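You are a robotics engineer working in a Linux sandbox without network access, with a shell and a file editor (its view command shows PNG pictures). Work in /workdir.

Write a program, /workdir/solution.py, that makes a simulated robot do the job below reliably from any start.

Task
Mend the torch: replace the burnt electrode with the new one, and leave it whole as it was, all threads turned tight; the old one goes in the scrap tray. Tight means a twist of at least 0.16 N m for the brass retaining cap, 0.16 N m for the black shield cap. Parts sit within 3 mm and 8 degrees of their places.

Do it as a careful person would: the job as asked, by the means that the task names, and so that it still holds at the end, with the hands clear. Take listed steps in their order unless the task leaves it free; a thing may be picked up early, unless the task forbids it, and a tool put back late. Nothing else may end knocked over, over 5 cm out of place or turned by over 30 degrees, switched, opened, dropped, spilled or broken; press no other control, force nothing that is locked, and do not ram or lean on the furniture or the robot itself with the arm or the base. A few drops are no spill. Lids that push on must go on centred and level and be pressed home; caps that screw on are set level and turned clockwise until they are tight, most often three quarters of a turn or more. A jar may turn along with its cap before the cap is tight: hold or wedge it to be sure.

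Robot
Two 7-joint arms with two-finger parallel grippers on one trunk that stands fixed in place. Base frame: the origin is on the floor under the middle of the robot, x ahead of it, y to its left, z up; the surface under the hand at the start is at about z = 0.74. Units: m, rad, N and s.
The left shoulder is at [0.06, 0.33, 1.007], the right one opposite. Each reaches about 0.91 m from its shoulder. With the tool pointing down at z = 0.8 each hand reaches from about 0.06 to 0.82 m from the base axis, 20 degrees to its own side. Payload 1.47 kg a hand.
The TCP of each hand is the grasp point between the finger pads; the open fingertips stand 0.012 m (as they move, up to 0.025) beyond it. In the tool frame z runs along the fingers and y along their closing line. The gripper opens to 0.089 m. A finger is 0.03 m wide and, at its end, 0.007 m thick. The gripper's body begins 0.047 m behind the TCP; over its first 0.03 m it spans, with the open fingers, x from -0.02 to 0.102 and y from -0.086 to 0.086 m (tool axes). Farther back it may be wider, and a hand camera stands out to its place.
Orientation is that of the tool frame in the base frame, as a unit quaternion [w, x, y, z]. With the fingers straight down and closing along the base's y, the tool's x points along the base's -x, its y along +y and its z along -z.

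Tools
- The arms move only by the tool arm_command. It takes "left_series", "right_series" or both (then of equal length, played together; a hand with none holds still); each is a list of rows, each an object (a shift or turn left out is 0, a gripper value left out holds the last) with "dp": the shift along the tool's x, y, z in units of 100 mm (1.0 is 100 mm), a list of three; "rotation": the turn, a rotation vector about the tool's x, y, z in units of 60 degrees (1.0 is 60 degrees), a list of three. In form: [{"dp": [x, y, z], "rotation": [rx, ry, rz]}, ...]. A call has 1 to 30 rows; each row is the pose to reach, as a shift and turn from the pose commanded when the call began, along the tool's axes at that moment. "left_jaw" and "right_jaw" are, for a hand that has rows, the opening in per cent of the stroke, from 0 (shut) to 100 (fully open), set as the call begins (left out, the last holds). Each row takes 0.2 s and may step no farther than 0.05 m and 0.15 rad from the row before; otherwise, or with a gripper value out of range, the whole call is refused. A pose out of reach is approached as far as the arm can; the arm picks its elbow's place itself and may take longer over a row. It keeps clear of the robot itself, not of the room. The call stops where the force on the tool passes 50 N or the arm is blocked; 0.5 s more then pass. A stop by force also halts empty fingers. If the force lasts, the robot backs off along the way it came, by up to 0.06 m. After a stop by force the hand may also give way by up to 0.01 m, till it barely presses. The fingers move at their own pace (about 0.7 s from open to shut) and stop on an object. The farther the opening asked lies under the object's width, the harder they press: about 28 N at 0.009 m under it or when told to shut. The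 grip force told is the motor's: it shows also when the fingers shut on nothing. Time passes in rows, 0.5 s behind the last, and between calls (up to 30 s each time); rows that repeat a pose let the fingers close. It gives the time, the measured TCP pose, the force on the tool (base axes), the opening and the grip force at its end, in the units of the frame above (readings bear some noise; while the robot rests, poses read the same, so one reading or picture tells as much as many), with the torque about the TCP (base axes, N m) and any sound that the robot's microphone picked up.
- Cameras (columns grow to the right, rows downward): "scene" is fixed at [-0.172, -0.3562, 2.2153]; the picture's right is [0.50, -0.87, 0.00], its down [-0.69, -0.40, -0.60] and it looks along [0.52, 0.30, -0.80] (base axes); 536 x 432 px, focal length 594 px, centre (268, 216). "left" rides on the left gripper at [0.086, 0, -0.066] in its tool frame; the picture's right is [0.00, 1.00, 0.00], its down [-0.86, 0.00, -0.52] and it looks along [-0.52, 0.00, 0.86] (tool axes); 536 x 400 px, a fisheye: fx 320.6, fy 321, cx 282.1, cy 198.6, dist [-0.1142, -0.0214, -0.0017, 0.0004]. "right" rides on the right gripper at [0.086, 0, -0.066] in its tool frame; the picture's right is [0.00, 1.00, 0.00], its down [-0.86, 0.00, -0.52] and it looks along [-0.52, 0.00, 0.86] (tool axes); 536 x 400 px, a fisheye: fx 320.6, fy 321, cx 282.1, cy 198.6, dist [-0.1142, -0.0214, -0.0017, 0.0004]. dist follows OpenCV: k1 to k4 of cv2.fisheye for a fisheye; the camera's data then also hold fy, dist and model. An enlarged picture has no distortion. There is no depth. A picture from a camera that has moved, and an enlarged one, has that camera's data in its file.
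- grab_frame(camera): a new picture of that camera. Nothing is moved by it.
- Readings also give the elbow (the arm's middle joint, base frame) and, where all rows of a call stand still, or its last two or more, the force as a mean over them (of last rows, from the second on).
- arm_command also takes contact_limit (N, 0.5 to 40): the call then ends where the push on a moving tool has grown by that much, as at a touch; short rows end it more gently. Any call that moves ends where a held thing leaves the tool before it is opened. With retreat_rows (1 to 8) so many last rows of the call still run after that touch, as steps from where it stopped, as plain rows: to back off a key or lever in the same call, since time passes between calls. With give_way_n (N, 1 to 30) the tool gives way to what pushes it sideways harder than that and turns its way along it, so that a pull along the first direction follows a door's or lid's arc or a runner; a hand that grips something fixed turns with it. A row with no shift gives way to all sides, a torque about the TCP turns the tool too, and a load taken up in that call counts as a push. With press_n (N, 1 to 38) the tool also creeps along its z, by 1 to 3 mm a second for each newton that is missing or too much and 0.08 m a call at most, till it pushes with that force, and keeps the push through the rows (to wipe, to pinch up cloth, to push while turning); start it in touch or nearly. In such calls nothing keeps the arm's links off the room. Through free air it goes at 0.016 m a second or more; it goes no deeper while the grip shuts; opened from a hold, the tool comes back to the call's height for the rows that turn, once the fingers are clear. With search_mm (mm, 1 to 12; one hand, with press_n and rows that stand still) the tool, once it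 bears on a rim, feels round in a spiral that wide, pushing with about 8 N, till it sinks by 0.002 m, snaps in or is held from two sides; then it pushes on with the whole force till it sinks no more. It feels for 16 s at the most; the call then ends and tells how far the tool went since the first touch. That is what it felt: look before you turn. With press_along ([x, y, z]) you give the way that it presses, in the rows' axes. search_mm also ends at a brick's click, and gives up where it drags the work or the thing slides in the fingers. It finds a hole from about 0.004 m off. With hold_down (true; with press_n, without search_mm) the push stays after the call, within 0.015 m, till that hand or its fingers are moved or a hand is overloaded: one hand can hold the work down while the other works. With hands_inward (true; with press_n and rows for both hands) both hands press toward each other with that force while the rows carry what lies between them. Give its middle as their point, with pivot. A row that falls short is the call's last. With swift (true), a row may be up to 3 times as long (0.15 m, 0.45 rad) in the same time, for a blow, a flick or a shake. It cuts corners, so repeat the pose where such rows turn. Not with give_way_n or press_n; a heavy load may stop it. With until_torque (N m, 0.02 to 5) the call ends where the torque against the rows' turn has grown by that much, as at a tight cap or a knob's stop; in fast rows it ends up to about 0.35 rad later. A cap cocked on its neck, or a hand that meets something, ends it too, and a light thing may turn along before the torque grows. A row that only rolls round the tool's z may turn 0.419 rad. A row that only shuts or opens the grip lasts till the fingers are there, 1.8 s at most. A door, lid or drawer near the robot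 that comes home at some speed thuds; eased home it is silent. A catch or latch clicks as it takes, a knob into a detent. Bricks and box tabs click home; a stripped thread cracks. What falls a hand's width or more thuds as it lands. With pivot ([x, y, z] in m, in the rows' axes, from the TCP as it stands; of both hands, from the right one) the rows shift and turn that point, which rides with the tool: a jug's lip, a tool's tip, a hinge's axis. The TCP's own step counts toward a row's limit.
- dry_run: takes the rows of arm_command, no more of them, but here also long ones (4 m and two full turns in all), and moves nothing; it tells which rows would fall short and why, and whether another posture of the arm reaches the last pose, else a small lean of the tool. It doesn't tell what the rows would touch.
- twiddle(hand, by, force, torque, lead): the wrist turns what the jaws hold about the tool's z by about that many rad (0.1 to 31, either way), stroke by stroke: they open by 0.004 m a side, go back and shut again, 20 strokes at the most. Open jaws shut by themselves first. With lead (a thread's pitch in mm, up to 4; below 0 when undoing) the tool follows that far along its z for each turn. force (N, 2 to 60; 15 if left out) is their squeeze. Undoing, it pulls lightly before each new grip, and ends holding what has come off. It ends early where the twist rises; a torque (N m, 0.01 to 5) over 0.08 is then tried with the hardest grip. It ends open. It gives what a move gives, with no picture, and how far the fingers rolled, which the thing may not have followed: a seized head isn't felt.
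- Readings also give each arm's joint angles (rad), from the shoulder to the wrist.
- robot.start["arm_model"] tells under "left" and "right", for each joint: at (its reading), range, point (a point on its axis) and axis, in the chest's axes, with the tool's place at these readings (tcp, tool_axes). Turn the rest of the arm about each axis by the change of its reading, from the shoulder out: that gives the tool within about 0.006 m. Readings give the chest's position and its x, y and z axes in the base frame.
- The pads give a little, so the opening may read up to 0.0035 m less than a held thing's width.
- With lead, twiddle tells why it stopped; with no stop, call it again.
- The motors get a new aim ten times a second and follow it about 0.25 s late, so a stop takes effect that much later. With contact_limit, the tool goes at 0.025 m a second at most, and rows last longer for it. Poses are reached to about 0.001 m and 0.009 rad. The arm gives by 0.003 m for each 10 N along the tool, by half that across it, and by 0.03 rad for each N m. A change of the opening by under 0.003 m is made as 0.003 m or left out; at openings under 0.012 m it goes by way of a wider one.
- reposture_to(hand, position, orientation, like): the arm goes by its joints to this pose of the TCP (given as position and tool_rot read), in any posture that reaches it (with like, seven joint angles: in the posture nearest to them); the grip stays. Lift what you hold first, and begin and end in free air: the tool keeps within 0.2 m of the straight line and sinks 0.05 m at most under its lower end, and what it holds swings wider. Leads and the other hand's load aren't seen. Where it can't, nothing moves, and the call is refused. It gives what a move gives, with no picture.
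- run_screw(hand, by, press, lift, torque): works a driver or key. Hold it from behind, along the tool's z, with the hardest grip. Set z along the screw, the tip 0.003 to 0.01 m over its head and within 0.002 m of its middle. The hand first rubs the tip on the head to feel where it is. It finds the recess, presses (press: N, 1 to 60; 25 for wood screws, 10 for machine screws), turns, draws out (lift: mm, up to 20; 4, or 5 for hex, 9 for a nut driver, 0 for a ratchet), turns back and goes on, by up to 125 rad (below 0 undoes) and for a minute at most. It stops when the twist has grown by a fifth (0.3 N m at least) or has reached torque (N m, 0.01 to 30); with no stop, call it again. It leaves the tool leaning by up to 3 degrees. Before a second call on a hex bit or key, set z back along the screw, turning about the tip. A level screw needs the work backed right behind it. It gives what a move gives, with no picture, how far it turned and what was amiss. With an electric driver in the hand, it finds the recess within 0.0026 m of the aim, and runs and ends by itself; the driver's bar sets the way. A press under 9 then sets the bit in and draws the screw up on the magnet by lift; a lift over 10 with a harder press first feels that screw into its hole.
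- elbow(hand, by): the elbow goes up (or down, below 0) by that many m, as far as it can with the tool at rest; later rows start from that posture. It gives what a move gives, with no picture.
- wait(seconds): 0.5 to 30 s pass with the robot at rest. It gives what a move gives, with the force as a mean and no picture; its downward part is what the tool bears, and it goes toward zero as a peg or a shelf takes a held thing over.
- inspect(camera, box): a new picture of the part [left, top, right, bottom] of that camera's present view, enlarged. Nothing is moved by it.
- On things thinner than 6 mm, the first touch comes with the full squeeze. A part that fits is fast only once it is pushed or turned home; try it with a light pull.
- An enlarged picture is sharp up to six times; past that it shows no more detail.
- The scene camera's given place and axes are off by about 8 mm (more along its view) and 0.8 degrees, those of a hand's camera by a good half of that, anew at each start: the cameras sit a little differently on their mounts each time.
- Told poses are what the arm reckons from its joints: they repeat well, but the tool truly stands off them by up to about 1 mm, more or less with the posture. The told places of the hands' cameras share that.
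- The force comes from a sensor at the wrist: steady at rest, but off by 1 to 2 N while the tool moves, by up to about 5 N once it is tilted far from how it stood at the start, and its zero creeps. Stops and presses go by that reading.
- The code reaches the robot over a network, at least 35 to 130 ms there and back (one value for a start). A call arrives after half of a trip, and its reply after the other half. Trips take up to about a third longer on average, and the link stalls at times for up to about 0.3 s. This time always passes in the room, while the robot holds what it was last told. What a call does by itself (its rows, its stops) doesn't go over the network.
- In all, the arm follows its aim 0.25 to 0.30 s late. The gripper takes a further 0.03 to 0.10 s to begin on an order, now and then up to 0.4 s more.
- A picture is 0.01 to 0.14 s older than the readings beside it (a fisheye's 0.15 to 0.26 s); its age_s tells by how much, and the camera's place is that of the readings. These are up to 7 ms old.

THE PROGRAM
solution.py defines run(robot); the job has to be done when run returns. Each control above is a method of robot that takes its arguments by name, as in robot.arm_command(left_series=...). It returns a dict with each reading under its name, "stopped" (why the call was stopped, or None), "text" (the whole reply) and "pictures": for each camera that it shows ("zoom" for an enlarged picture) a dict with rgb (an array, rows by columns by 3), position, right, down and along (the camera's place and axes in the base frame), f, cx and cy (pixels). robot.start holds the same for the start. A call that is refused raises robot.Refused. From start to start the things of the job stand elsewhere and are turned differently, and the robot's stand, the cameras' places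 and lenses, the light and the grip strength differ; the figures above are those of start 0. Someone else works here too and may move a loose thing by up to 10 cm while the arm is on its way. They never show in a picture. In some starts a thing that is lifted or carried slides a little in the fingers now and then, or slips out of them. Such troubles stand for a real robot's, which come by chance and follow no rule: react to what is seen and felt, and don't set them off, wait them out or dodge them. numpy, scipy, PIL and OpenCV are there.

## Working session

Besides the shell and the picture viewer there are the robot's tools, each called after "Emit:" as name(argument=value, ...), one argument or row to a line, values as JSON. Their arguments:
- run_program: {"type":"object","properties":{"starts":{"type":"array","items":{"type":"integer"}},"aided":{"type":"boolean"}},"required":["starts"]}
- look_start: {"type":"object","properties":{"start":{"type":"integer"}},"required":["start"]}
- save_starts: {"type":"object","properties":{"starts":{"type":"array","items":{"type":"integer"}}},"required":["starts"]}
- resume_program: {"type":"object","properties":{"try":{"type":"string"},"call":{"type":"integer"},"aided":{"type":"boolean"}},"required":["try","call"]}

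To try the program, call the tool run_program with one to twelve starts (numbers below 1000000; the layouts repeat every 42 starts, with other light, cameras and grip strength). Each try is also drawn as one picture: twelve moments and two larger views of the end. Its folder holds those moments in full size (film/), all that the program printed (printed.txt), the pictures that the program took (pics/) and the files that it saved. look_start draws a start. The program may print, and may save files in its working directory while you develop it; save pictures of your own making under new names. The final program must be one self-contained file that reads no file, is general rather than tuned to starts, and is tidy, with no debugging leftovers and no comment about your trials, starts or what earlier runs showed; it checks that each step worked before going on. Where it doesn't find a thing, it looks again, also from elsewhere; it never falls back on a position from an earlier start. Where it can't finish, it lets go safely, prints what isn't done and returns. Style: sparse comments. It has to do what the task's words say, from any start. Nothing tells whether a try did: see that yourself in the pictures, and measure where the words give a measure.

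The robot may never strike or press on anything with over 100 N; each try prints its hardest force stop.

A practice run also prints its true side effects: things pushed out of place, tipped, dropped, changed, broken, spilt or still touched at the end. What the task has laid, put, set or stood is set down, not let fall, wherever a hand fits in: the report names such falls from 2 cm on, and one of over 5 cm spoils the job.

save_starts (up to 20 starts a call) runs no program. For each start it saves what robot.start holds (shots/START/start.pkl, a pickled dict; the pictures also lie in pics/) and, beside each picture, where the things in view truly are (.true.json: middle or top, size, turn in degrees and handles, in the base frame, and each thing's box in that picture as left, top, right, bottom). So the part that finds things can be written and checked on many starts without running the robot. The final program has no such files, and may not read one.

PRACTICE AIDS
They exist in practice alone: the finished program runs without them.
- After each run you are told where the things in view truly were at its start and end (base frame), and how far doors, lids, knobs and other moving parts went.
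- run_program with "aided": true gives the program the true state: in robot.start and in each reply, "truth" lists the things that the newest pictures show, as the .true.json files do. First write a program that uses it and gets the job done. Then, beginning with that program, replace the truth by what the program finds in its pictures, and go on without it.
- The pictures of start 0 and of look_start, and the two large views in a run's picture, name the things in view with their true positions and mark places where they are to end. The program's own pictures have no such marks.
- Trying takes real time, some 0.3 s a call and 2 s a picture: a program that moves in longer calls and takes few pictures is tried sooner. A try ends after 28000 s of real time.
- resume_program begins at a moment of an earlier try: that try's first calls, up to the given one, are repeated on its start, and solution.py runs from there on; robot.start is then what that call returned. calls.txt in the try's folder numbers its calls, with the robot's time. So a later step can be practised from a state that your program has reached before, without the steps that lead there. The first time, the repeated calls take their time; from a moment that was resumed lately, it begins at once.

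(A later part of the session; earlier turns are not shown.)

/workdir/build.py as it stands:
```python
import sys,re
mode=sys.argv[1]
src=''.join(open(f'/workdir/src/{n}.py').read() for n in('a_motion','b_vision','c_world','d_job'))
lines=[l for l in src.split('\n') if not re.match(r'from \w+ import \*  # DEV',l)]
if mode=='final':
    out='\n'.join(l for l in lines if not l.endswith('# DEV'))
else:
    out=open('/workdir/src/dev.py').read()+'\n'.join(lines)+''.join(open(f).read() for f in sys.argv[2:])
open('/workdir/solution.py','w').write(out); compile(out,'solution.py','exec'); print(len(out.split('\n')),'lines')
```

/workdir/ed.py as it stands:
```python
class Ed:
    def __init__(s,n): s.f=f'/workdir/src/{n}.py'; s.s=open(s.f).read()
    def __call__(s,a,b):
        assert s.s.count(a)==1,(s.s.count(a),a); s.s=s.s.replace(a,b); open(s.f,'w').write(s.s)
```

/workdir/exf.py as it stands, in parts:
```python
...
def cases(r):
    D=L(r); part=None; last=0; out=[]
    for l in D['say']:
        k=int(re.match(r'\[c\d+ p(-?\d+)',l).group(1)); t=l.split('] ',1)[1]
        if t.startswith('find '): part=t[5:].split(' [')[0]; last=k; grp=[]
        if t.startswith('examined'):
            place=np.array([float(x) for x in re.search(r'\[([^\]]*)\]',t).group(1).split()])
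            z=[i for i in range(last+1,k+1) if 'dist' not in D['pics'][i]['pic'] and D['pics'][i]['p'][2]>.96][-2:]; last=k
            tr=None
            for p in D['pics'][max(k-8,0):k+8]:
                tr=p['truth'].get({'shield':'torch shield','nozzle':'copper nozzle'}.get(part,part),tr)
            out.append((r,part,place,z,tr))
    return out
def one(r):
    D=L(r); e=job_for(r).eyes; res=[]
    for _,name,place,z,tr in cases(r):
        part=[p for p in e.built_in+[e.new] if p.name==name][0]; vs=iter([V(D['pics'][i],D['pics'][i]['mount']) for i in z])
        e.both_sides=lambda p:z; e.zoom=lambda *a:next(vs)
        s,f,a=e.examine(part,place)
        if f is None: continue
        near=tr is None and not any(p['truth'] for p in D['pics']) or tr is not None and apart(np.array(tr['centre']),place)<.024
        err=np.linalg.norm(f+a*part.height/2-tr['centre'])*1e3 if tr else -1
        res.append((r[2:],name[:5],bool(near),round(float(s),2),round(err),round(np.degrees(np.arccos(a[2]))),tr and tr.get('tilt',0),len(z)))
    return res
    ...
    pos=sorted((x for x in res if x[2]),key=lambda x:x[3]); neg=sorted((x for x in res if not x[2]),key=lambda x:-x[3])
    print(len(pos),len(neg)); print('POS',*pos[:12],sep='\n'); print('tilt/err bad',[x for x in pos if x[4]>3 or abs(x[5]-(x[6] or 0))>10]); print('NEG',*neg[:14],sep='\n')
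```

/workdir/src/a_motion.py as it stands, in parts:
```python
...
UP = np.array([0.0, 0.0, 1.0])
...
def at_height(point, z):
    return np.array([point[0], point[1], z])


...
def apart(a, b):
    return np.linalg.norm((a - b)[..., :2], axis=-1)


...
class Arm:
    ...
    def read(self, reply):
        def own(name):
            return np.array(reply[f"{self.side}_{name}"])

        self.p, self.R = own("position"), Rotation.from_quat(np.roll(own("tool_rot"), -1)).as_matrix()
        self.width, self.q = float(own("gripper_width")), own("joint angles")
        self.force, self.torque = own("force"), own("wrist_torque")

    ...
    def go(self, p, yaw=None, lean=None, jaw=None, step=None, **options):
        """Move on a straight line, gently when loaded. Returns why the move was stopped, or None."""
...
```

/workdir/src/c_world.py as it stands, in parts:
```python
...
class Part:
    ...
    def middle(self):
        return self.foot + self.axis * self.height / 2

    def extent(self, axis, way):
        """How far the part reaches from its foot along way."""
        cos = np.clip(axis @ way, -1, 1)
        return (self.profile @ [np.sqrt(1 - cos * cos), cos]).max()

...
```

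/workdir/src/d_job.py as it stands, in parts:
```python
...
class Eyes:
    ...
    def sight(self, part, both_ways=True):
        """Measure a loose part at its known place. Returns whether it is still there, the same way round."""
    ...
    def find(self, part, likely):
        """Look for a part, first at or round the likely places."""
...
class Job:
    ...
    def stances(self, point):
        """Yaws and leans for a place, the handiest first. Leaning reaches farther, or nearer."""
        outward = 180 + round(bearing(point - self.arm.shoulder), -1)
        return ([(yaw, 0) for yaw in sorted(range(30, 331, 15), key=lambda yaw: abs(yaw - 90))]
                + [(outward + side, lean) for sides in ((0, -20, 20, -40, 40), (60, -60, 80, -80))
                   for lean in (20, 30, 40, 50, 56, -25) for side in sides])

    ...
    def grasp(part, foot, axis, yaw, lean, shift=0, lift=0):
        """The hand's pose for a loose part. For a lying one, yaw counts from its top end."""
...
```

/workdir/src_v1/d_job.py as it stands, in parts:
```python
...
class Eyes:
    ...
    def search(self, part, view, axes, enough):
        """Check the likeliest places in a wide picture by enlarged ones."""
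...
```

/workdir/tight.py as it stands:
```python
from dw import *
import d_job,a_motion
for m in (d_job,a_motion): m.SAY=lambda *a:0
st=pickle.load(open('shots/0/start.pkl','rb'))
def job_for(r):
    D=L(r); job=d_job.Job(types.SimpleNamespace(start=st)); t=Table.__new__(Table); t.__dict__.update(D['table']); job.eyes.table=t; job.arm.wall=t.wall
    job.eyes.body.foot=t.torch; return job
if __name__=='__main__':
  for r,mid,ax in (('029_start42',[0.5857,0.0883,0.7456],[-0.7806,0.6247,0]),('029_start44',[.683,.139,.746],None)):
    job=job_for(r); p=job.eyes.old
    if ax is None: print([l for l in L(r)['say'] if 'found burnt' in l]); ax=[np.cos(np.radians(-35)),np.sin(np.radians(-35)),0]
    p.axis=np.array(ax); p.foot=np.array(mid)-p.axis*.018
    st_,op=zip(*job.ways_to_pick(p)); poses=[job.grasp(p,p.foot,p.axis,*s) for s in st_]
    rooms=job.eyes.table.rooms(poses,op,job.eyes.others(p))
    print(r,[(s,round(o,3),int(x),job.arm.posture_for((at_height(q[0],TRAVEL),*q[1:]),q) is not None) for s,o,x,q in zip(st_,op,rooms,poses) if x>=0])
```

```bash
cd /workdir && python - <<'EOF'
s=open('exf.py').read()
s=s.replace("            out.append((r,part,place,z,tr))\n","            out.append([r,part,place,z,None]); grp.append(out[-1])\n        if t.startswith('found '):\n            c=np.array([float(x) for x in re.search(r'\\[([^\\]]*)\\]',t).group(1).split()])\n            for g in grp: g[4]=dict(centre=c)\n")
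s=s.replace("near=tr is None and not any(p['truth'] for p in D['pics']) or tr is not None and apart(np.array(tr['centre']),place)<.024","near=tr is not None and apart(tr['centre'],f+a*part.height/2)<.012")
s=s.replace("round(err),round(np.degrees(np.arccos(a[2]))),tr and tr.get('tilt',0),len(z)))","(f+a*part.height/2).round(2).tolist()[:2],round(np.degrees(np.arccos(a[2]))),len(z)))")
s=s.replace("print('tilt/err bad',[x for x in pos if x[4]>3 or abs(x[5]-(x[6] or 0))>10]); ","").replace("pos[:12]","pos[:6]")
open('exf.py','w').write(s)
EOF
OMP_NUM_THREADS=1 timeout 570 python exf.py '031*' '030*' '029*' '028*'
```

```text
95 140
POS
('0_start51', 'shiel', True, 0.53, [0.49, 0.53], 109, 1)
('9_start42', 'nozzl', True, 0.62, [0.59, 0.15], 100, 2)
('9_start42', 'nozzl', True, 0.63, [0.59, 0.16], 97, 2)
('9_start60', 'new e', True, 0.63, [0.69, 0.15], 89, 2)
('9_start60', 'new e', True, 0.64, [0.42, 0.28], 92, 2)
('0_start49', 'new e', True, 0.65, [0.59, 0.14], 90, 2)
NEG
('0_start50', 'nozzl', False, 0.65, [0.48, 0.14], 96, 2)
('8_start42', 'new e', False, 0.61, [0.56, 0.13], 95, 2)
('0_start51', 'shiel', False, 0.58, [0.7, 0.29], 109, 2)
('0_start51', 'shiel', False, 0.47, [0.55, 0.53], 109, 1)
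('0_start51', 'shiel', False, 0.44, [0.39, 0.51], 96, 1)
('8_start55', 'black', False, 0.42, [0.77, 0.12], 86, 2)
('0_start51', 'shiel', False, 0.41, [0.51, 0.53], 109, 1)
('0_start51', 'shiel', False, 0.4, [1.09, -0.1], 111, 1)
('8_start56', 'burnt', False, 0.36, [0.46, 0.59], 89, 1)
('0_start51', 'shiel', False, 0.35, [0.92, 0.38], 108, 2)
('0_start51', 'shiel', False, 0.33, [0.92, 0.26], 106, 2)
('8_start55', 'black', False, 0.33, [0.77, 0.12], 84, 2)
('8_start55', 'black', False, 0.33, [0.77, 0.06], 80, 2)
('9_start56', 'shiel', False, 0.32, [0.88, 0.58], 104, 2)
```

```bash
cd /workdir && python - <<'EOF'
from ed import Ed
d=Ed('d_job')
d('''        if best[0] < 0.4:''','''        if best[0] < 0.44:''')
d('''        """Measure a loose part at its known place. Returns whether it is still there, the same way round."""
''','''        """Measure a loose part at its known place, also end for end. Returns whether it is still there."""
''')
d('''                part.foot, part.axis = foot, axis
                return False
        return True
''','''                part.foot, part.axis = foot, axis
        return True
''')
d('''        stance, self.opening = stances[best], openings[best]
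        self.tried.append(stance)

        def aim():
            return self.grasp(part, part.foot, part.axis, *stance)[:2]

        if eyes.sight(part):
            arm.go(at_height(aim()[0], part.foot[2] + part.extent(part.axis, UP) + 0.042), aim()[1], jaw=self.opening)
            if eyes.sight(part):
''','''        stance, self.opening, planned = stances[best], openings[best], part.axis
        self.tried.append(stance)

        def aim():
            return self.grasp(part, part.foot, part.axis, *stance)[:2]

        if eyes.sight(part) and part.axis @ planned > 0:
            arm.go(at_height(aim()[0], part.foot[2] + part.extent(part.axis, UP) + 0.042), aim()[1], jaw=self.opening)
            if eyes.sight(part) and part.axis @ planned > 0:
''')
d('''        eyes.find(part, [part.middle()])
        return False
''','''        if part.axis @ planned > 0:
            eyes.find(part, [part.middle()])
        return False
''')
EOF
grep -n "def aim():" -B3 -A22 src/d_job.py; python build.py dev
```

```text
342-        stance, self.opening, planned = stances[best], openings[best], part.axis
343-        self.tried.append(stance)
344-
345:        def aim():
346-            return self.grasp(part, part.foot, part.axis, *stance)[:2]
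347-
348-        if eyes.sight(part) and part.axis @ planned > 0:
349-            arm.go(at_height(aim()[0], part.foot[2] + part.extent(part.axis, UP) + 0.042), aim()[1], jaw=self.opening)
350-            if eyes.sight(part) and part.axis @ planned > 0:
351-                tcp, yaw = aim()
352-                arm.go(at_height(tcp, arm.aim_p[2]), yaw)
353-                if not arm.touch(tcp, 6) and not arm.go(tcp):
354-                    eyes.sight(part, both_ways=False)
355-                    arm.go(aim()[0])
356-                    if self.close_on(part):
357-                        return True
358-        if part.axis @ planned > 0:
359-            eyes.find(part, [part.middle()])
360-        return False
361-
362-    def make_room(self, part):
363-        """Move the nearest loose part out of the way."""
364-        near = [other for other in self.eyes.others(part) if apart(other.middle(), part.middle()) < 0.1
365-                and not other.in_torch and other is not self.eyes.old and other not in self.waiting]
366-        if not near:
367-            raise Trouble(f"the hand cannot get at the {part.name}")
1232 lines
```

Emit:
run_program(
  starts=[246,252,254,255,256,257,258,259,260,261,262,264],
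)

```text
start 246: the program ran to its end; ended at 563 s after 324 calls; force stops 0; side effects: none; picture: runs/032_start246/film.png
truly, at the start (base frame, m): new electrode middle [0.695, 0.013, 0.758], turned 158.0 degrees; torch shield middle [0.65, 0.21, 0.85], turned -90.0 degrees; black shield cap middle [0.65, 0.21, 0.82], turned -90.0 degrees; plasma scrap top [0.522, 0.115, 0.744], turned -99.0 degrees; scrap tray middle [0.522, 0.115, 0.752], turned -99.0 degrees; blue wire guide middle [0.605, -0.124, 0.755], turned -90.0 degrees; drive roll middle [0.61, -0.038, 0.747], turned -90.0 degrees; white wire guide middle [0.665, -0.12, 0.755], turned -90.0 degrees
truly, at the end (base frame, m): new electrode middle [0.65, 0.21, 0.832], turned 158.0 degrees; copper nozzle middle [0.65, 0.21, 0.837], turned -89.0 degrees; torch shield middle [0.65, 0.21, 0.85], turned -89.0 degrees; brass retaining cap middle [0.65, 0.21, 0.819], turned 108.0 degrees; black shield cap middle [0.65, 0.21, 0.82], turned 107.0 degrees; burnt electrode middle [0.522, 0.114, 0.762], turned -90.0 degrees; plasma scrap top [0.522, 0.115, 0.744], turned -99.0 degrees; scrap tray middle [0.522, 0.115, 0.752], turned -99.0 degrees; drive roll middle [0.61, -0.038, 0.747], turned -90.0 degrees; drive roll middle [0.69, -0.038, 0.747], turned -90.0 degrees; blue wire guide middle [0.605, -0.124, 0.755], turned -90.0 degrees; white wire guide middle [0.665, -0.12, 0.755], turned -90.0 degrees; black roll knob middle [0.785, -0.04, 0.749], turned -90.0 degrees; pressure arm middle [0.618, -0.532, 0.752], turned -90.0 degrees; brass wire guide middle [0.725, -0.122, 0.755], turned -90.0 degrees; leaflet middle [0.936, 0.156, 0.873], turned -97.0 degrees
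The brass retaining cap is turned to 0.30 N m.
The black shield cap is turned to 0.27 N m.
The torch is mended.
t 563.2 calls 265 pics 59 reposes 2

start 252: the program ran to its end; ended at 709 s after 412 calls; force stops 0; side effects: none; picture: runs/032_start252/film.png
truly, at the start (base frame, m): new electrode middle [0.69, -0.012, 0.758], turned -116.0 degrees; torch shield middle [0.65, 0.16, 0.85], turned -90.0 degrees; black shield cap middle [0.65, 0.16, 0.82], turned -90.0 degrees; plasma scrap top [0.608, 0.027, 0.744], turned -74.0 degrees; drive roll middle [0.61, -0.088, 0.747], turned -90.0 degrees; blue wire guide middle [0.605, -0.174, 0.755], turned -90.0 degrees; scrap tray middle [0.608, 0.027, 0.752], turned -74.0 degrees; white wire guide middle [0.665, -0.17, 0.755], turned -90.0 degrees; drive roll middle [0.69, -0.088, 0.747], turned -90.0 degrees; brass wire guide middle [0.725, -0.172, 0.755], turned -90.0 degrees
truly, at the end (base frame, m): copper nozzle middle [0.65, 0.16, 0.837], turned -91.0 degrees; torch shield middle [0.65, 0.16, 0.85], turned 26.0 degrees; brass retaining cap middle [0.65, 0.16, 0.819], turned 106.0 degrees; black shield cap middle [0.65, 0.16, 0.82], turned 107.0 degrees; burnt electrode middle [0.611, 0.028, 0.762], turned -150.0 degrees; plasma scrap top [0.608, 0.027, 0.744], turned -74.0 degrees; scrap tray middle [0.608, 0.027, 0.752], turned -74.0 degrees; drive roll middle [0.61, -0.088, 0.747], turned -90.0 degrees; drive roll middle [0.69, -0.088, 0.747], turned -90.0 degrees; pressure arm middle [0.618, -0.582, 0.752], turned -90.0 degrees; leaflet middle [0.935, 0.176, 0.873], turned -105.0 degrees; blue wire guide middle [0.605, -0.174, 0.755], turned -90.0 degrees; black roll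 knob middle [0.785, -0.09, 0.749], turned -90.0 degrees; white wire guide middle [0.665, -0.17, 0.755], turned -90.0 degrees
Looking for it again: the nozzle slipped out of the fingers.
The brass retaining cap is turned to 0.29 N m.
Looking for it again: the shield slipped out of the fingers.
The black shield cap is turned to 0.28 N m.
The torch is mended.
t 709.0 calls 327 pics 83 reposes 9

start 254: the program ran to its end; ended at 329 s after 189 calls; force stops 0; side effects: none; picture: runs/032_start254/film.png
truly, at the start (base frame, m): new electrode middle [0.649, 0.246, 0.758], turned 54.0 degrees; torch shield middle [0.6, 0.16, 0.85], turned -90.0 degrees; black shield cap middle [0.6, 0.16, 0.82], turned -90.0 degrees; plasma scrap top [0.751, 0.156, 0.744], turned 149.0 degrees; drive roll middle [0.56, -0.088, 0.747], turned -90.0 degrees; blue wire guide middle [0.555, -0.174, 0.755], turned -90.0 degrees; white wire guide middle [0.615, -0.17, 0.755], turned -90.0 degrees; drive roll middle [0.64, -0.088, 0.747], turned -90.0 degrees; brass wire guide middle [0.675, -0.173, 0.755], turned -90.0 degrees
truly, at the end (base frame, m): new electrode middle [0.649, 0.246, 0.758], turned 54.0 degrees; copper nozzle middle [0.424, 0.128, 0.763], turned -90.0 degrees; torch shield middle [0.488, 0.256, 0.755], turned -90.0 degrees; brass retaining cap middle [0.424, 0.223, 0.755], turned 104.0 degrees; black shield cap middle [0.489, 0.176, 0.767], turned 104.0 degrees; burnt electrode middle [0.504, 0.112, 0.758], turned -77.0 degrees; plasma scrap top [0.751, 0.156, 0.744], turned 149.0 degrees; drive roll middle [0.56, -0.088, 0.747], turned -90.0 degrees; drive roll middle [0.64, -0.088, 0.747], turned -90.0 degrees; scrap tray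 middle [0.751, 0.156, 0.752], turned 149.0 degrees; blue wire guide middle [0.555, -0.174, 0.755], turned -90.0 degrees; white wire guide middle [0.615, -0.17, 0.755], turned -90.0 degrees; black roll knob middle [0.735, -0.09, 0.749], turned -90.0 degrees; pressure arm middle [0.568, -0.582, 0.752], turned -90.0 degrees; brass wire guide middle [0.675, -0.173, 0.755], turned -90.0 degrees; black roll knob middle [0.735, -0.16, 0.749], turned -90.0 degrees
Stopped: the scrap tray could not be reached. Not done: scrap the burnt electrode, fit the new electrode, fit the nozzle, fit the brass retaining cap, fit the shield, fit the black shield cap.
t 329.4 calls 148 pics 41 reposes 3

start 255: the program ran to its end; ended at 698 s after 395 calls; force stops 0; side effects: none; picture: runs/032_start255/film.png
truly, at the start (base frame, m): new electrode middle [0.791, 0.168, 0.758], turned -123.0 degrees; torch shield middle [0.65, 0.21, 0.85], turned -90.0 degrees; black shield cap middle [0.65, 0.21, 0.82], turned -90.0 degrees; plasma scrap top [0.596, 0.06, 0.744], turned -84.0 degrees; blue wire guide middle [0.605, -0.124, 0.755], turned -90.0 degrees; drive roll middle [0.61, -0.038, 0.747], turned -90.0 degrees; scrap tray middle [0.596, 0.06, 0.752], turned -84.0 degrees; white wire guide middle [0.665, -0.12, 0.755], turned -90.0 degrees; drive roll middle [0.69, -0.038, 0.747], turned -90.0 degrees
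truly, at the end (base frame, m): copper nozzle middle [0.65, 0.21, 0.837], turned -88.0 degrees; torch shield middle [0.65, 0.21, 0.85], turned -90.0 degrees; brass retaining cap middle [0.65, 0.21, 0.819], turned 107.0 degrees; black shield cap middle [0.65, 0.21, 0.82], turned -70.0 degrees; burnt electrode middle [0.599, 0.062, 0.762], turned -90.0 degrees; plasma scrap top [0.596, 0.06, 0.744], turned -84.0 degrees; scrap tray middle [0.596, 0.06, 0.752], turned -84.0 degrees; drive roll middle [0.61, -0.038, 0.747], turned -90.0 degrees; drive roll middle [0.69, -0.038, 0.747], turned -90.0 degrees; pressure arm middle [0.618, -0.532, 0.752], turned -90.0 degrees; blue wire guide middle [0.605, -0.124, 0.755], turned -90.0 degrees; white wire guide middle [0.665, -0.12, 0.755], turned -90.0 degrees; black roll knob middle [0.785, -0.04, 0.749], turned -90.0 degrees; brass wire guide middle [0.725, -0.123, 0.755], turned -90.0 degrees
The brass retaining cap is turned to 0.27 N m.
Looking for it again: the black shield cap slipped out of the fingers.
The black shield cap is turned to 0.28 N m.
The torch is mended.
t 697.6 calls 319 pics 75 reposes 8

start 256: the program ran to its end; ended at 593 s after 339 calls; force stops 0; side effects: none; picture: runs/032_start256/film.png
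truly, at the start (base frame, m): new electrode middle [0.587, 0.248, 0.758], turned -15.0 degrees; torch shield middle [0.6, 0.16, 0.85], turned -90.0 degrees; black shield cap middle [0.6, 0.16, 0.82], turned -90.0 degrees; plasma scrap top [0.591, 0.03, 0.744], turned 100.0 degrees; blue wire guide middle [0.555, -0.174, 0.755], turned -90.0 degrees; drive roll middle [0.56, -0.088, 0.747], turned -90.0 degrees; white wire guide middle [0.615, -0.17, 0.755], turned -90.0 degrees; scrap tray middle [0.591, 0.03, 0.752], turned 100.0 degrees; drive roll middle [0.64, -0.088, 0.747], turned -90.0 degrees; brass wire guide middle [0.675, -0.173, 0.755], turned -90.0 degrees
truly, at the end (base frame, m): new electrode middle [0.6, 0.16, 0.832], turned -14.0 degrees; copper nozzle middle [0.6, 0.16, 0.837], turned -75.0 degrees; torch shield middle [0.6, 0.16, 0.85], turned -86.0 degrees; brass retaining cap middle [0.6, 0.16, 0.819], turned 107.0 degrees; black shield cap middle [0.6, 0.16, 0.82], turned 109.0 degrees; burnt electrode middle [0.592, 0.032, 0.762], turned -90.0 degrees; plasma scrap top [0.591, 0.03, 0.744], turned 100.0 degrees; scrap tray middle [0.591, 0.03, 0.752], turned 100.0 degrees; leaflet middle [0.855, 0.181, 0.873], turned -94.0 degrees; pressure arm middle [0.568, -0.582, 0.752], turned -90.0 degrees; drive roll middle [0.56, -0.088, 0.747], turned -90.0 degrees; drive roll middle [0.64, -0.088, 0.747], turned -90.0 degrees; black roll knob middle [0.735, -0.09, 0.749], turned -90.0 degrees; pressure arm middle [0.663, -0.582, 0.752], turned -90.0 degrees; blue wire guide middle [0.555, -0.174, 0.755], turned -90.0 degrees; white wire guide middle [0.615, -0.17, 0.755], turned -90.0 degrees
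The brass retaining cap is turned to 0.28 N m.
The black shield cap is turned to 0.28 N m.
The torch is mended.
t 593.2 calls 273 pics 66 reposes 8

start 257: the program ran to its end; ended at 533 s after 312 calls; force stops 0; side effects: none; picture: runs/032_start257/film.png
truly, at the start (base frame, m): new electrode middle [0.528, 0.106, 0.758], turned -151.0 degrees; torch shield middle [0.6, 0.16, 0.85], turned -90.0 degrees; black shield cap middle [0.6, 0.16, 0.82], turned -90.0 degrees; plasma scrap top [0.589, 0.006, 0.744], turned -88.0 degrees; drive roll middle [0.56, -0.088, 0.747], turned -90.0 degrees; blue wire guide middle [0.555, -0.174, 0.755], turned -90.0 degrees; scrap tray middle [0.589, 0.006, 0.752], turned -88.0 degrees; white wire guide middle [0.615, -0.17, 0.755], turned -90.0 degrees; drive roll middle [0.64, -0.088, 0.747], turned -90.0 degrees
truly, at the end (base frame, m): new electrode middle [0.6, 0.16, 0.832], turned -151.0 degrees; copper nozzle middle [0.6, 0.16, 0.837], turned -90.0 degrees; torch shield middle [0.6, 0.16, 0.85], turned -90.0 degrees; black shield cap middle [0.6, 0.16, 0.82], turned 109.0 degrees; burnt electrode middle [0.588, 0.008, 0.762], turned -90.0 degrees; plasma scrap top [0.589, 0.006, 0.744], turned -88.0 degrees; scrap tray middle [0.589, 0.006, 0.752], turned -88.0 degrees; drive roll middle [0.56, -0.088, 0.747], turned -90.0 degrees; pressure arm middle [0.568, -0.582, 0.752], turned -90.0 degrees; drive roll middle [0.64, -0.088, 0.747], turned -90.0 degrees; leaflet middle [0.916, 0.082, 0.873], turned -98.0 degrees; black roll knob middle [0.735, -0.09, 0.749], turned -90.0 degrees; blue wire guide middle [0.555, -0.174, 0.755], turned -90.0 degrees; white wire guide middle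 [0.615, -0.17, 0.755], turned -90.0 degrees; pressure arm middle [0.663, -0.582, 0.752], turned -90.0 degrees; brass wire guide middle [0.675, -0.173, 0.755], turned -90.0 degrees
The brass retaining cap is turned to 0.30 N m.
The black shield cap is turned to 0.28 N m.
The torch is mended.
t 532.9 calls 257 pics 55 reposes 4

start 258: the program ran to its end; ended at 589 s after 357 calls; force stops 0; side effects: none; picture: runs/032_start258/film.png
truly, at the start (base frame, m): new electrode middle [0.791, 0.014, 0.758], turned 175.0 degrees; torch shield middle [0.65, 0.16, 0.85], turned -90.0 degrees; black shield cap middle [0.65, 0.16, 0.82], turned -90.0 degrees; plasma scrap top [0.591, 0.027, 0.744], turned -122.0 degrees; blue wire guide middle [0.605, -0.174, 0.755], turned -90.0 degrees; drive roll middle [0.61, -0.088, 0.747], turned -90.0 degrees; scrap tray middle [0.591, 0.027, 0.752], turned -122.0 degrees; white wire guide middle [0.665, -0.17, 0.755], turned -90.0 degrees
truly, at the end (base frame, m): copper nozzle middle [0.65, 0.16, 0.837], turned -96.0 degrees; torch shield middle [0.65, 0.16, 0.85], turned -89.0 degrees; brass retaining cap middle [0.65, 0.16, 0.819], turned 106.0 degrees; black shield cap middle [0.65, 0.16, 0.82], turned 108.0 degrees; burnt electrode middle [0.59, 0.031, 0.762], turned -45.0 degrees; plasma scrap top [0.591, 0.027, 0.744], turned -122.0 degrees; scrap tray middle [0.591, 0.027, 0.752], turned -122.0 degrees; drive roll middle [0.61, -0.088, 0.747], turned -90.0 degrees; drive roll middle [0.69, -0.088, 0.747], turned -90.0 degrees; pressure arm middle [0.618, -0.582, 0.752], turned -90.0 degrees; blue wire guide middle [0.605, -0.174, 0.755], turned -90.0 degrees; black roll knob middle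 [0.785, -0.09, 0.749], turned -90.0 degrees; white wire guide middle [0.665, -0.17, 0.755], turned -90.0 degrees
The brass retaining cap is turned to 0.30 N m.
Looking for it again: the shield slipped out of the fingers.
The black shield cap is turned to 0.28 N m.
The torch is mended.
t 589.0 calls 289 pics 67 reposes 8

start 259: the program ran to its end; ended at 573 s after 330 calls; force stops 0; side effects: none; picture: runs/032_start259/film.png
truly, at the start (base frame, m): new electrode middle [0.841, 0.157, 0.758], turned -135.0 degrees; torch shield middle [0.7, 0.26, 0.85], turned -90.0 degrees; black shield cap middle [0.7, 0.26, 0.82], turned -90.0 degrees; plasma scrap top [0.597, 0.119, 0.744], turned -81.0 degrees; blue wire guide middle [0.655, -0.074, 0.755], turned -90.0 degrees; scrap tray middle [0.597, 0.119, 0.752], turned -81.0 degrees; drive roll middle [0.66, 0.012, 0.747], turned -90.0 degrees
truly, at the end (base frame, m): new electrode middle [0.7, 0.26, 0.832], turned -34.0 degrees; copper nozzle middle [0.7, 0.26, 0.837], turned -90.0 degrees; torch shield middle [0.701, 0.26, 0.85], turned -90.0 degrees; brass retaining cap middle [0.7, 0.26, 0.819], turned 109.0 degrees; black shield cap middle [0.7, 0.26, 0.82], turned 111.0 degrees; burnt electrode middle [0.595, 0.116, 0.762], turned -90.0 degrees; plasma scrap top [0.597, 0.119, 0.744], turned -81.0 degrees; scrap tray middle [0.597, 0.119, 0.752], turned -81.0 degrees; drive roll middle [0.66, 0.012, 0.747], turned -90.0 degrees; drive roll middle [0.74, 0.012, 0.747], turned -90.0 degrees; blue wire guide middle [0.655, -0.074, 0.755], turned -90.0 degrees; white wire guide middle [0.715, -0.07, 0.755], turned -90.0 degrees; brass wire guide middle [0.775, -0.073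, 0.755], turned -90.0 degrees; black roll knob middle [0.835, 0.01, 0.749], turned -90.0 degrees; pressure arm middle [0.668, -0.482, 0.752], turned -90.0 degrees
The brass retaining cap is turned to 0.28 N m.
The black shield cap is turned to 0.27 N m.
The torch is mended.
t 573.2 calls 271 pics 59 reposes 3

start 260: the program ran to its end; ended at 573 s after 326 calls; force stops 0; side effects: none; picture: runs/032_start260/film.png
truly, at the start (base frame, m): new electrode middle [0.694, -0.059, 0.758], turned -88.0 degrees; torch shield middle [0.6, 0.21, 0.85], turned -90.0 degrees; black shield cap middle [0.6, 0.21, 0.82], turned -90.0 degrees; plasma scrap top [0.714, 0.224, 0.744], turned -88.0 degrees; blue wire guide middle [0.555, -0.124, 0.755], turned -90.0 degrees; drive roll middle [0.56, -0.038, 0.747], turned -90.0 degrees; white wire guide middle [0.615, -0.12, 0.755], turned -90.0 degrees
truly, at the end (base frame, m): copper nozzle middle [0.6, 0.21, 0.837], turned -89.0 degrees; torch shield middle [0.6, 0.21, 0.85], turned -90.0 degrees; brass retaining cap middle [0.6, 0.21, 0.819], turned 108.0 degrees; black shield cap middle [0.6, 0.21, 0.82], turned 111.0 degrees; burnt electrode middle [0.712, 0.222, 0.762], turned -90.0 degrees; plasma scrap top [0.714, 0.224, 0.744], turned -88.0 degrees; scrap tray middle [0.714, 0.224, 0.752], turned -88.0 degrees; drive roll middle [0.56, -0.038, 0.747], turned -90.0 degrees; drive roll middle [0.64, -0.038, 0.747], turned -90.0 degrees; black roll knob middle [0.735, -0.04, 0.749], turned -90.0 degrees; blue wire guide middle [0.555, -0.124, 0.755], turned -90.0 degrees; white wire guide middle [0.615, -0.12, 0.755], turned -90.0 degrees; leaflet middle [0.904, 0.2, 0.873],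 turned -85.0 degrees; pressure arm middle [0.568, -0.532, 0.752], turned -90.0 degrees; brass wire guide middle [0.675, -0.122, 0.755], turned -90.0 degrees; black roll knob middle [0.735, -0.11, 0.749], turned -90.0 degrees
The brass retaining cap is turned to 0.27 N m.
The black shield cap is turned to 0.27 N m.
The torch is mended.
t 573.1 calls 267 pics 59 reposes 3

start 261: the program ran to its end; ended at 687 s after 382 calls; force stops 0; side effects: none; picture: runs/032_start261/film.png
truly, at the start (base frame, m): new electrode middle [0.709, 0.139, 0.758], turned 120.0 degrees; torch shield middle [0.7, 0.21, 0.85], turned -90.0 degrees; black shield cap middle [0.7, 0.21, 0.82], turned -90.0 degrees; plasma scrap top [0.581, 0.171, 0.744], turned -85.0 degrees; blue wire guide middle [0.655, -0.124, 0.755], turned -90.0 degrees; drive roll middle [0.66, -0.038, 0.747], turned -90.0 degrees; scrap tray middle [0.581, 0.171, 0.752], turned -85.0 degrees; white wire guide middle [0.715, -0.12, 0.755], turned -90.0 degrees
truly, at the end (base frame, m): copper nozzle middle [0.7, 0.21, 0.837], turned -85.0 degrees; torch shield middle [0.7, 0.209, 0.85], turned -152.0 degrees; brass retaining cap middle [0.7, 0.21, 0.819], turned 107.0 degrees; black shield cap middle [0.7, 0.21, 0.82], turned 121.0 degrees; burnt electrode middle [0.581, 0.169, 0.762], turned -90.0 degrees; plasma scrap top [0.581, 0.171, 0.744], turned -85.0 degrees; scrap tray middle [0.581, 0.171, 0.752], turned -85.0 degrees; drive roll middle [0.66, -0.038, 0.747], turned -90.0 degrees; drive roll middle [0.74, -0.038, 0.747], turned -90.0 degrees; pressure arm middle [0.668, -0.532, 0.752], turned -90.0 degrees; black roll knob middle [0.835, -0.04, 0.749], turned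 -90.0 degrees
Looking for it again: the shield slipped out of the fingers.
The brass retaining cap is turned to 0.28 N m.
The black shield cap is turned to 0.27 N m.
The torch is mended.
t 687.0 calls 305 pics 76 reposes 7

start 262: the program ran to its end; ended at 574 s after 330 calls; force stops 0; side effects: none; picture: runs/032_start262/film.png
truly, at the start (base frame, m): new electrode middle [0.739, -0.005, 0.758], turned -32.0 degrees; torch shield middle [0.55, 0.16, 0.85], turned -90.0 degrees; black shield cap middle [0.55, 0.16, 0.82], turned -90.0 degrees; plasma scrap top [0.523, 0.008, 0.744], turned -173.0 degrees; drive roll middle [0.51, -0.088, 0.747], turned -90.0 degrees; scrap tray middle [0.523, 0.008, 0.752], turned -173.0 degrees; blue wire guide middle [0.505, -0.174, 0.755], turned -90.0 degrees; white wire guide middle [0.565, -0.17, 0.755], turned -90.0 degrees; drive roll middle [0.59, -0.088, 0.747], turned -90.0 degrees; brass wire guide middle [0.625, -0.173, 0.755], turned -90.0 degrees; black roll knob middle [0.685, -0.09, 0.749], turned -90.0 degrees
truly, at the end (base frame, m): new electrode middle [0.55, 0.16, 0.832], turned 28.0 degrees; copper nozzle middle [0.55, 0.16, 0.837], turned -89.0 degrees; torch shield middle [0.55, 0.16, 0.85], turned -90.0 degrees; brass retaining cap middle [0.55, 0.16, 0.819], turned 90.0 degrees; black shield cap middle [0.55, 0.16, 0.82], turned 107.0 degrees; burnt electrode middle [0.527, 0.012, 0.762], turned -90.0 degrees; plasma scrap top [0.523, 0.008, 0.744], turned -173.0 degrees; scrap tray middle [0.523, 0.008, 0.752], turned -173.0 degrees; pressure arm middle [0.518, -0.582, 0.752], turned -90.0 degrees; drive roll middle [0.59, -0.088, 0.747], turned -90.0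 degrees; leaflet middle [0.867, 0.245, 0.873], turned -86.0 degrees; drive roll middle [0.51, -0.088, 0.747], turned -90.0 degrees; pressure arm middle [0.613, -0.582, 0.752], turned -90.0 degrees; black roll knob middle [0.685, -0.09, 0.749], turned -90.0 degrees; white wire guide middle [0.565, -0.17, 0.755], turned -90.0 degrees; blue wire guide middle [0.505, -0.174, 0.755], turned -90.0 degrees
The brass retaining cap is turned to 0.29 N m.
The black shield cap is turned to 0.29 N m.
The torch is mended.
t 574.3 calls 271 pics 59 reposes 4

start 264: the program ran to its end; ended at 595 s after 345 calls; force stops 0; side effects: none; picture: runs/032_start264/film.png
truly, at the start (base frame, m): new electrode middle [0.77, 0.198, 0.758], turned -90.0 degrees; torch shield middle [0.65, 0.16, 0.85], turned -90.0 degrees; black shield cap middle [0.65, 0.16, 0.82], turned -90.0 degrees; plasma scrap top [0.601, 0.023, 0.744], turned -96.0 degrees; blue wire guide middle [0.605, -0.174, 0.755], turned -90.0 degrees; drive roll middle [0.61, -0.088, 0.747], turned -90.0 degrees; scrap tray middle [0.601, 0.023, 0.752], turned -96.0 degrees; white wire guide middle [0.665, -0.17, 0.755], turned -90.0 degrees; drive roll middle [0.69, -0.088, 0.747], turned -90.0 degrees
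truly, at the end (base frame, m): new electrode middle [0.65, 0.16, 0.832], turned -140.0 degrees; copper nozzle middle [0.65, 0.16, 0.837], turned -81.0 degrees; torch shield middle [0.65, 0.16, 0.85], turned -90.0 degrees; brass retaining cap middle [0.65, 0.16, 0.819], turned 107.0 degrees; black shield cap middle [0.65, 0.16, 0.82], turned 50.0 degrees; burnt electrode middle [0.598, 0.028, 0.762], turned -90.0 degrees; plasma scrap top [0.601, 0.023, 0.744], turned -96.0 degrees; scrap tray middle [0.601, 0.023, 0.752], turned -96.0 degrees; drive roll middle [0.61, -0.088, 0.747], turned -90.0 degrees; pressure arm middle [0.618, -0.582, 0.752], turned -90.0 degrees; drive roll middle [0.69, -0.088, 0.747], turned -90.0 degrees; blue wire guide middle [0.605, -0.174, 0.755], turned -90.0 degrees; black roll knob middle [0.785, -0.09, 0.749], turned -90.0 degrees; white wire guide middle [0.665, -0.17, 0.755], turned -90.0 degrees
Looking for it again: the black shield cap slipped out of the fingers.
The brass retaining cap is turned to 0.31 N m.
The black shield cap is turned to 0.27 N m.
The torch is mended.
t 594.9 calls 283 pics 61 reposes 3
```

```bash
cd /workdir && ls && wc -l src/*.py && cat runs/032_start254/say.txt | tail -60
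```

```text
aided.py
armlib.py
ba.pkl
ba.py
build.py
core.py
dd.py
devhead.py
devlib.py
dv.py
dw.py
ed.py
exa.py
exb.py
exc.py
exd.py
exe.py
exf.py
far.py
flip.py
gather.py
geo.py
hm.py
inj_data.py
inj_drop.py
kin.py
layouts.py
mk.sh
mont.py
motion.py
mounts.pkl
nov.py
pics
pred.py
prof.py
ql.py
rmap.py
runs
shots
showlog.py
solution.py
sp.py
src
src_v1
srv.py
start0
t1.py
t2.py
t3.py
t4.py
t5.py
t6.py
t7.py
t8.py
t9.py
tight.py
tools_list.py
v
  259 src/a_motion.py
  186 src/b_vision.py
  181 src/c_world.py
  587 src/d_job.py
   21 src/dev.py
 1234 total
[c18 p16]   match new electrode [0.6562 0.2169 0.746 ] [-0.2067  0.9782 -0.0211] [0.1195] 0.36666667
[c18 p16]   match new electrode [0.658  0.2174 0.746 ] [-0.3379  0.941  -0.0206] [0.1166] 0.31790364
[c18 p16]   match new electrode [0.6703 0.2258 0.746 ] [-0.6514  0.7586 -0.014 ] [0.0838] 0.4
[c18 p16]   match new electrode [0.6476 0.2141 0.746 ] [-0.8982  0.4396  0.0003] [0.0793] 0.0
[c18 p16]   match new electrode [0.6784 0.2382 0.746 ] [-0.9624  0.2715  0.0058] [0.1454] 0.40625
[c18 p16]   match new electrode [0.6499 0.2253 0.746 ] [-0.9998 -0.0124  0.0164] [0.2572] 0.0
[c18 p16]   match new electrode [0.6784 0.2496 0.746 ] [-0.9821 -0.1878  0.0123] [0.1278] 0.4561198
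[c18 p16]   match new electrode [0.6746 0.2611 0.746 ] [-0.8542 -0.5192 -0.0258] [0.1152] 0.39433593
[c18 p16]   match new electrode [0.6665 0.2696 0.746 ] [-0.6052 -0.796  -0.0147] [0.1472] 0.4666667
[c18 p16]   match new electrode [0.663  0.2713 0.746 ] [-0.4872 -0.8732 -0.0143] [0.181] 0.4666667
[c18 p16]   match new electrode [0.6569 0.2742 0.746 ] [-0.2558 -0.9666 -0.0161] [0.1395] 0.40000004
[c18 p16]   match new electrode [0.6493 0.2745 0.746 ] [ 0.0542 -0.9979 -0.035 ] [0.1212] 0.43528646
[c18 p16]   match new electrode [0.6331 0.2544 0.746 ] [ 0.178  -0.984  -0.0104] [0.1259] 0.0
[c18 p16]   match new electrode [0.6334 0.2706 0.746 ] [ 0.5736 -0.819  -0.0163] [0.1151] 0.34895834
[c18 p16]   match new electrode [0.6282 0.267  0.746 ] [ 0.7235 -0.6904  0.0035] [0.1105] 0.30263674
[c18 p16]   match new electrode [0.6441 0.2493 0.746 ] [ 0.8936 -0.4488  0.0014] [0.1753] 0.43284506
[c18 p16]   match new electrode [0.6437 0.2473 0.746 ] [ 0.9733 -0.2296 -0.0083] [0.122] 0.40000004
[c18 p16]   match new electrode [0.6487 0.2451 0.74  ] [0. 0. 1.] [0.6834] 0.8
[c18 p16]   match new electrode [0.6486 0.2454 0.74  ] [0. 0. 1.] [0.7798] 0.8
[c18 p16]   match new electrode [0.6622 0.2718 0.746 ] [-0.4872 -0.8732 -0.0143] [0.136] 0.26666668
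[c18 p16]   match new electrode [0.6631 0.2712 0.746 ] [-0.4872 -0.8732 -0.0143] [0.2776] 0.6
[c18 p16]   match new electrode [0.6444 0.2499 0.746 ] [ 0.8936 -0.4488  0.0014] [0.1311] 0.53333336
[c18 p16]   match new electrode [0.6433 0.2476 0.746 ] [ 0.8936 -0.4488  0.0014] [0.2121] 0.26666668
[c18 p16]   match new electrode [0.6451 0.2193 0.746 ] [0.1544 0.9878 0.0189] [0.154] 0.26666668
[c18 p16]   match new electrode [0.6462 0.2188 0.746 ] [0.1544 0.9878 0.0189] [0.169] 0.4
[c18 p16] examined [0.6479 0.2475 0.74  ] (np.float64(0.7316295048941144), array([0.6486, 0.2452, 0.74  ]), array([0., 0., 1.]))
[c18 p16] found new electrode [0.6486 0.2452 0.758 ] [0. 0. 1.] 0.7316 1
[c18 p16] HANDLE black shield cap park True
[c22 p17]   match black shield cap [0.5993 0.1594 0.7925] [0. 0. 1.] [0.61] 1.0
[c57 p17] choose 0 205 ((array([0.4879, 0.1758, 0.7732]), 90, 0), np.int64(5))
[c59 p18] gap black shield cap 0.0004921 [0.1 0.2 0.5]
[c61 p19]   match black shield cap [0.4884 0.1754 0.74  ] [0. 0. 1.] [0.7298] 1.0
[c61 p19]   match black shield cap [0.489  0.1708 0.794 ] [ 0.  0. -1.] [0.1675] 0.89166665
[c61 p19] HANDLE shield park True
[c63 p20]   match shield [0.5999 0.1591 0.8341] [0. 0. 1.] [0.5918] 0.8666667
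[c68 p20] choose 0 199 ((array([0.4879, 0.2554, 0.767 ]), 90, 0), np.int64(5))
[c70 p21] gap shield -7.715e-07 [-0.1  0.3  0.2]
[c72 p22]   match shield [0.4881 0.255  0.74  ] [0. 0. 1.] [0.5879] 0.8
[c72 p22] HANDLE brass retaining cap park True
[c74 p23]   match brass retaining cap [0.5998 0.1596 0.8027] [0. 0. 1.] [0.552] 1.0
[c108 p23] choose 0 209 ((array([0.4239, 0.2237, 0.7714]), 90, 0), np.int64(5))
[c110 p24] gap brass retaining cap 0.0015 [ 0.2  0.3 -0.3]
[c112 p25]   match brass retaining cap [0.4239 0.2225 0.74  ] [0. 0. 1.] [0.6645] 1.0
[c112 p25]   match brass retaining cap [0.4239 0.2225 0.771 ] [ 0.  0. -1.] [0.4136] 1.0
[c112 p25] HANDLE nozzle park True
[c114 p26]   match nozzle [0.5996 0.1594 0.814 ] [0. 0. 1.] [0.5836] 0.9380208
[c119 p26] choose 0 209 ((array([0.4239, 0.128 , 0.7844]), 90, 0), np.int64(5))
[c121 p27] gap nozzle -0.0003199 [-0.2  0.2  0.5]
[c123 p28]   match nozzle [0.4239 0.1268 0.74  ] [0. 0. 1.] [0.6368] 0.5044271
[c123 p28] HANDLE burnt electrode scrap True
[c125 p29]   match burnt electrode [0.5997 0.1593 0.8139] [0. 0. 1.] [0.4919] 0.7707682
[c130 p29] choose 6 56 ((array([0.7432, 0.1499, 0.7824]), np.float64(230.0), 20), np.int64(5))
[c131 p30] choose 5 53 ((array([0.7527, 0.1728, 0.7824]), np.float64(170.0), 20), np.int64(5))
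[c134 p32] choose 6 56 ((array([0.7432, 0.1499, 0.7824]), np.float64(230.0), 20), np.int64(5))
[c135 p33] choose 5 53 ((array([0.7527, 0.1728, 0.7824]), np.float64(170.0), 20), np.int64(5))
[c138 p35] choose 6 56 ((array([0.7432, 0.1499, 0.7824]), np.float64(230.0), 20), np.int64(5))
[c139 p36] choose 5 54 ((array([0.7487, 0.1728, 0.7824]), np.float64(170.0), 20), np.int64(5))
[c142 p38] choose 0 210 ((array([0.5039, 0.1117, 0.7788]), 90, 0), np.int64(5))
[c144 p39] gap burnt electrode -6.193e-06 [0.1 0.3 0.5]
[c146 p40]   match burnt electrode [0.5043 0.112  0.74  ] [0. 0. 1.] [0.627] 0.8208333
```

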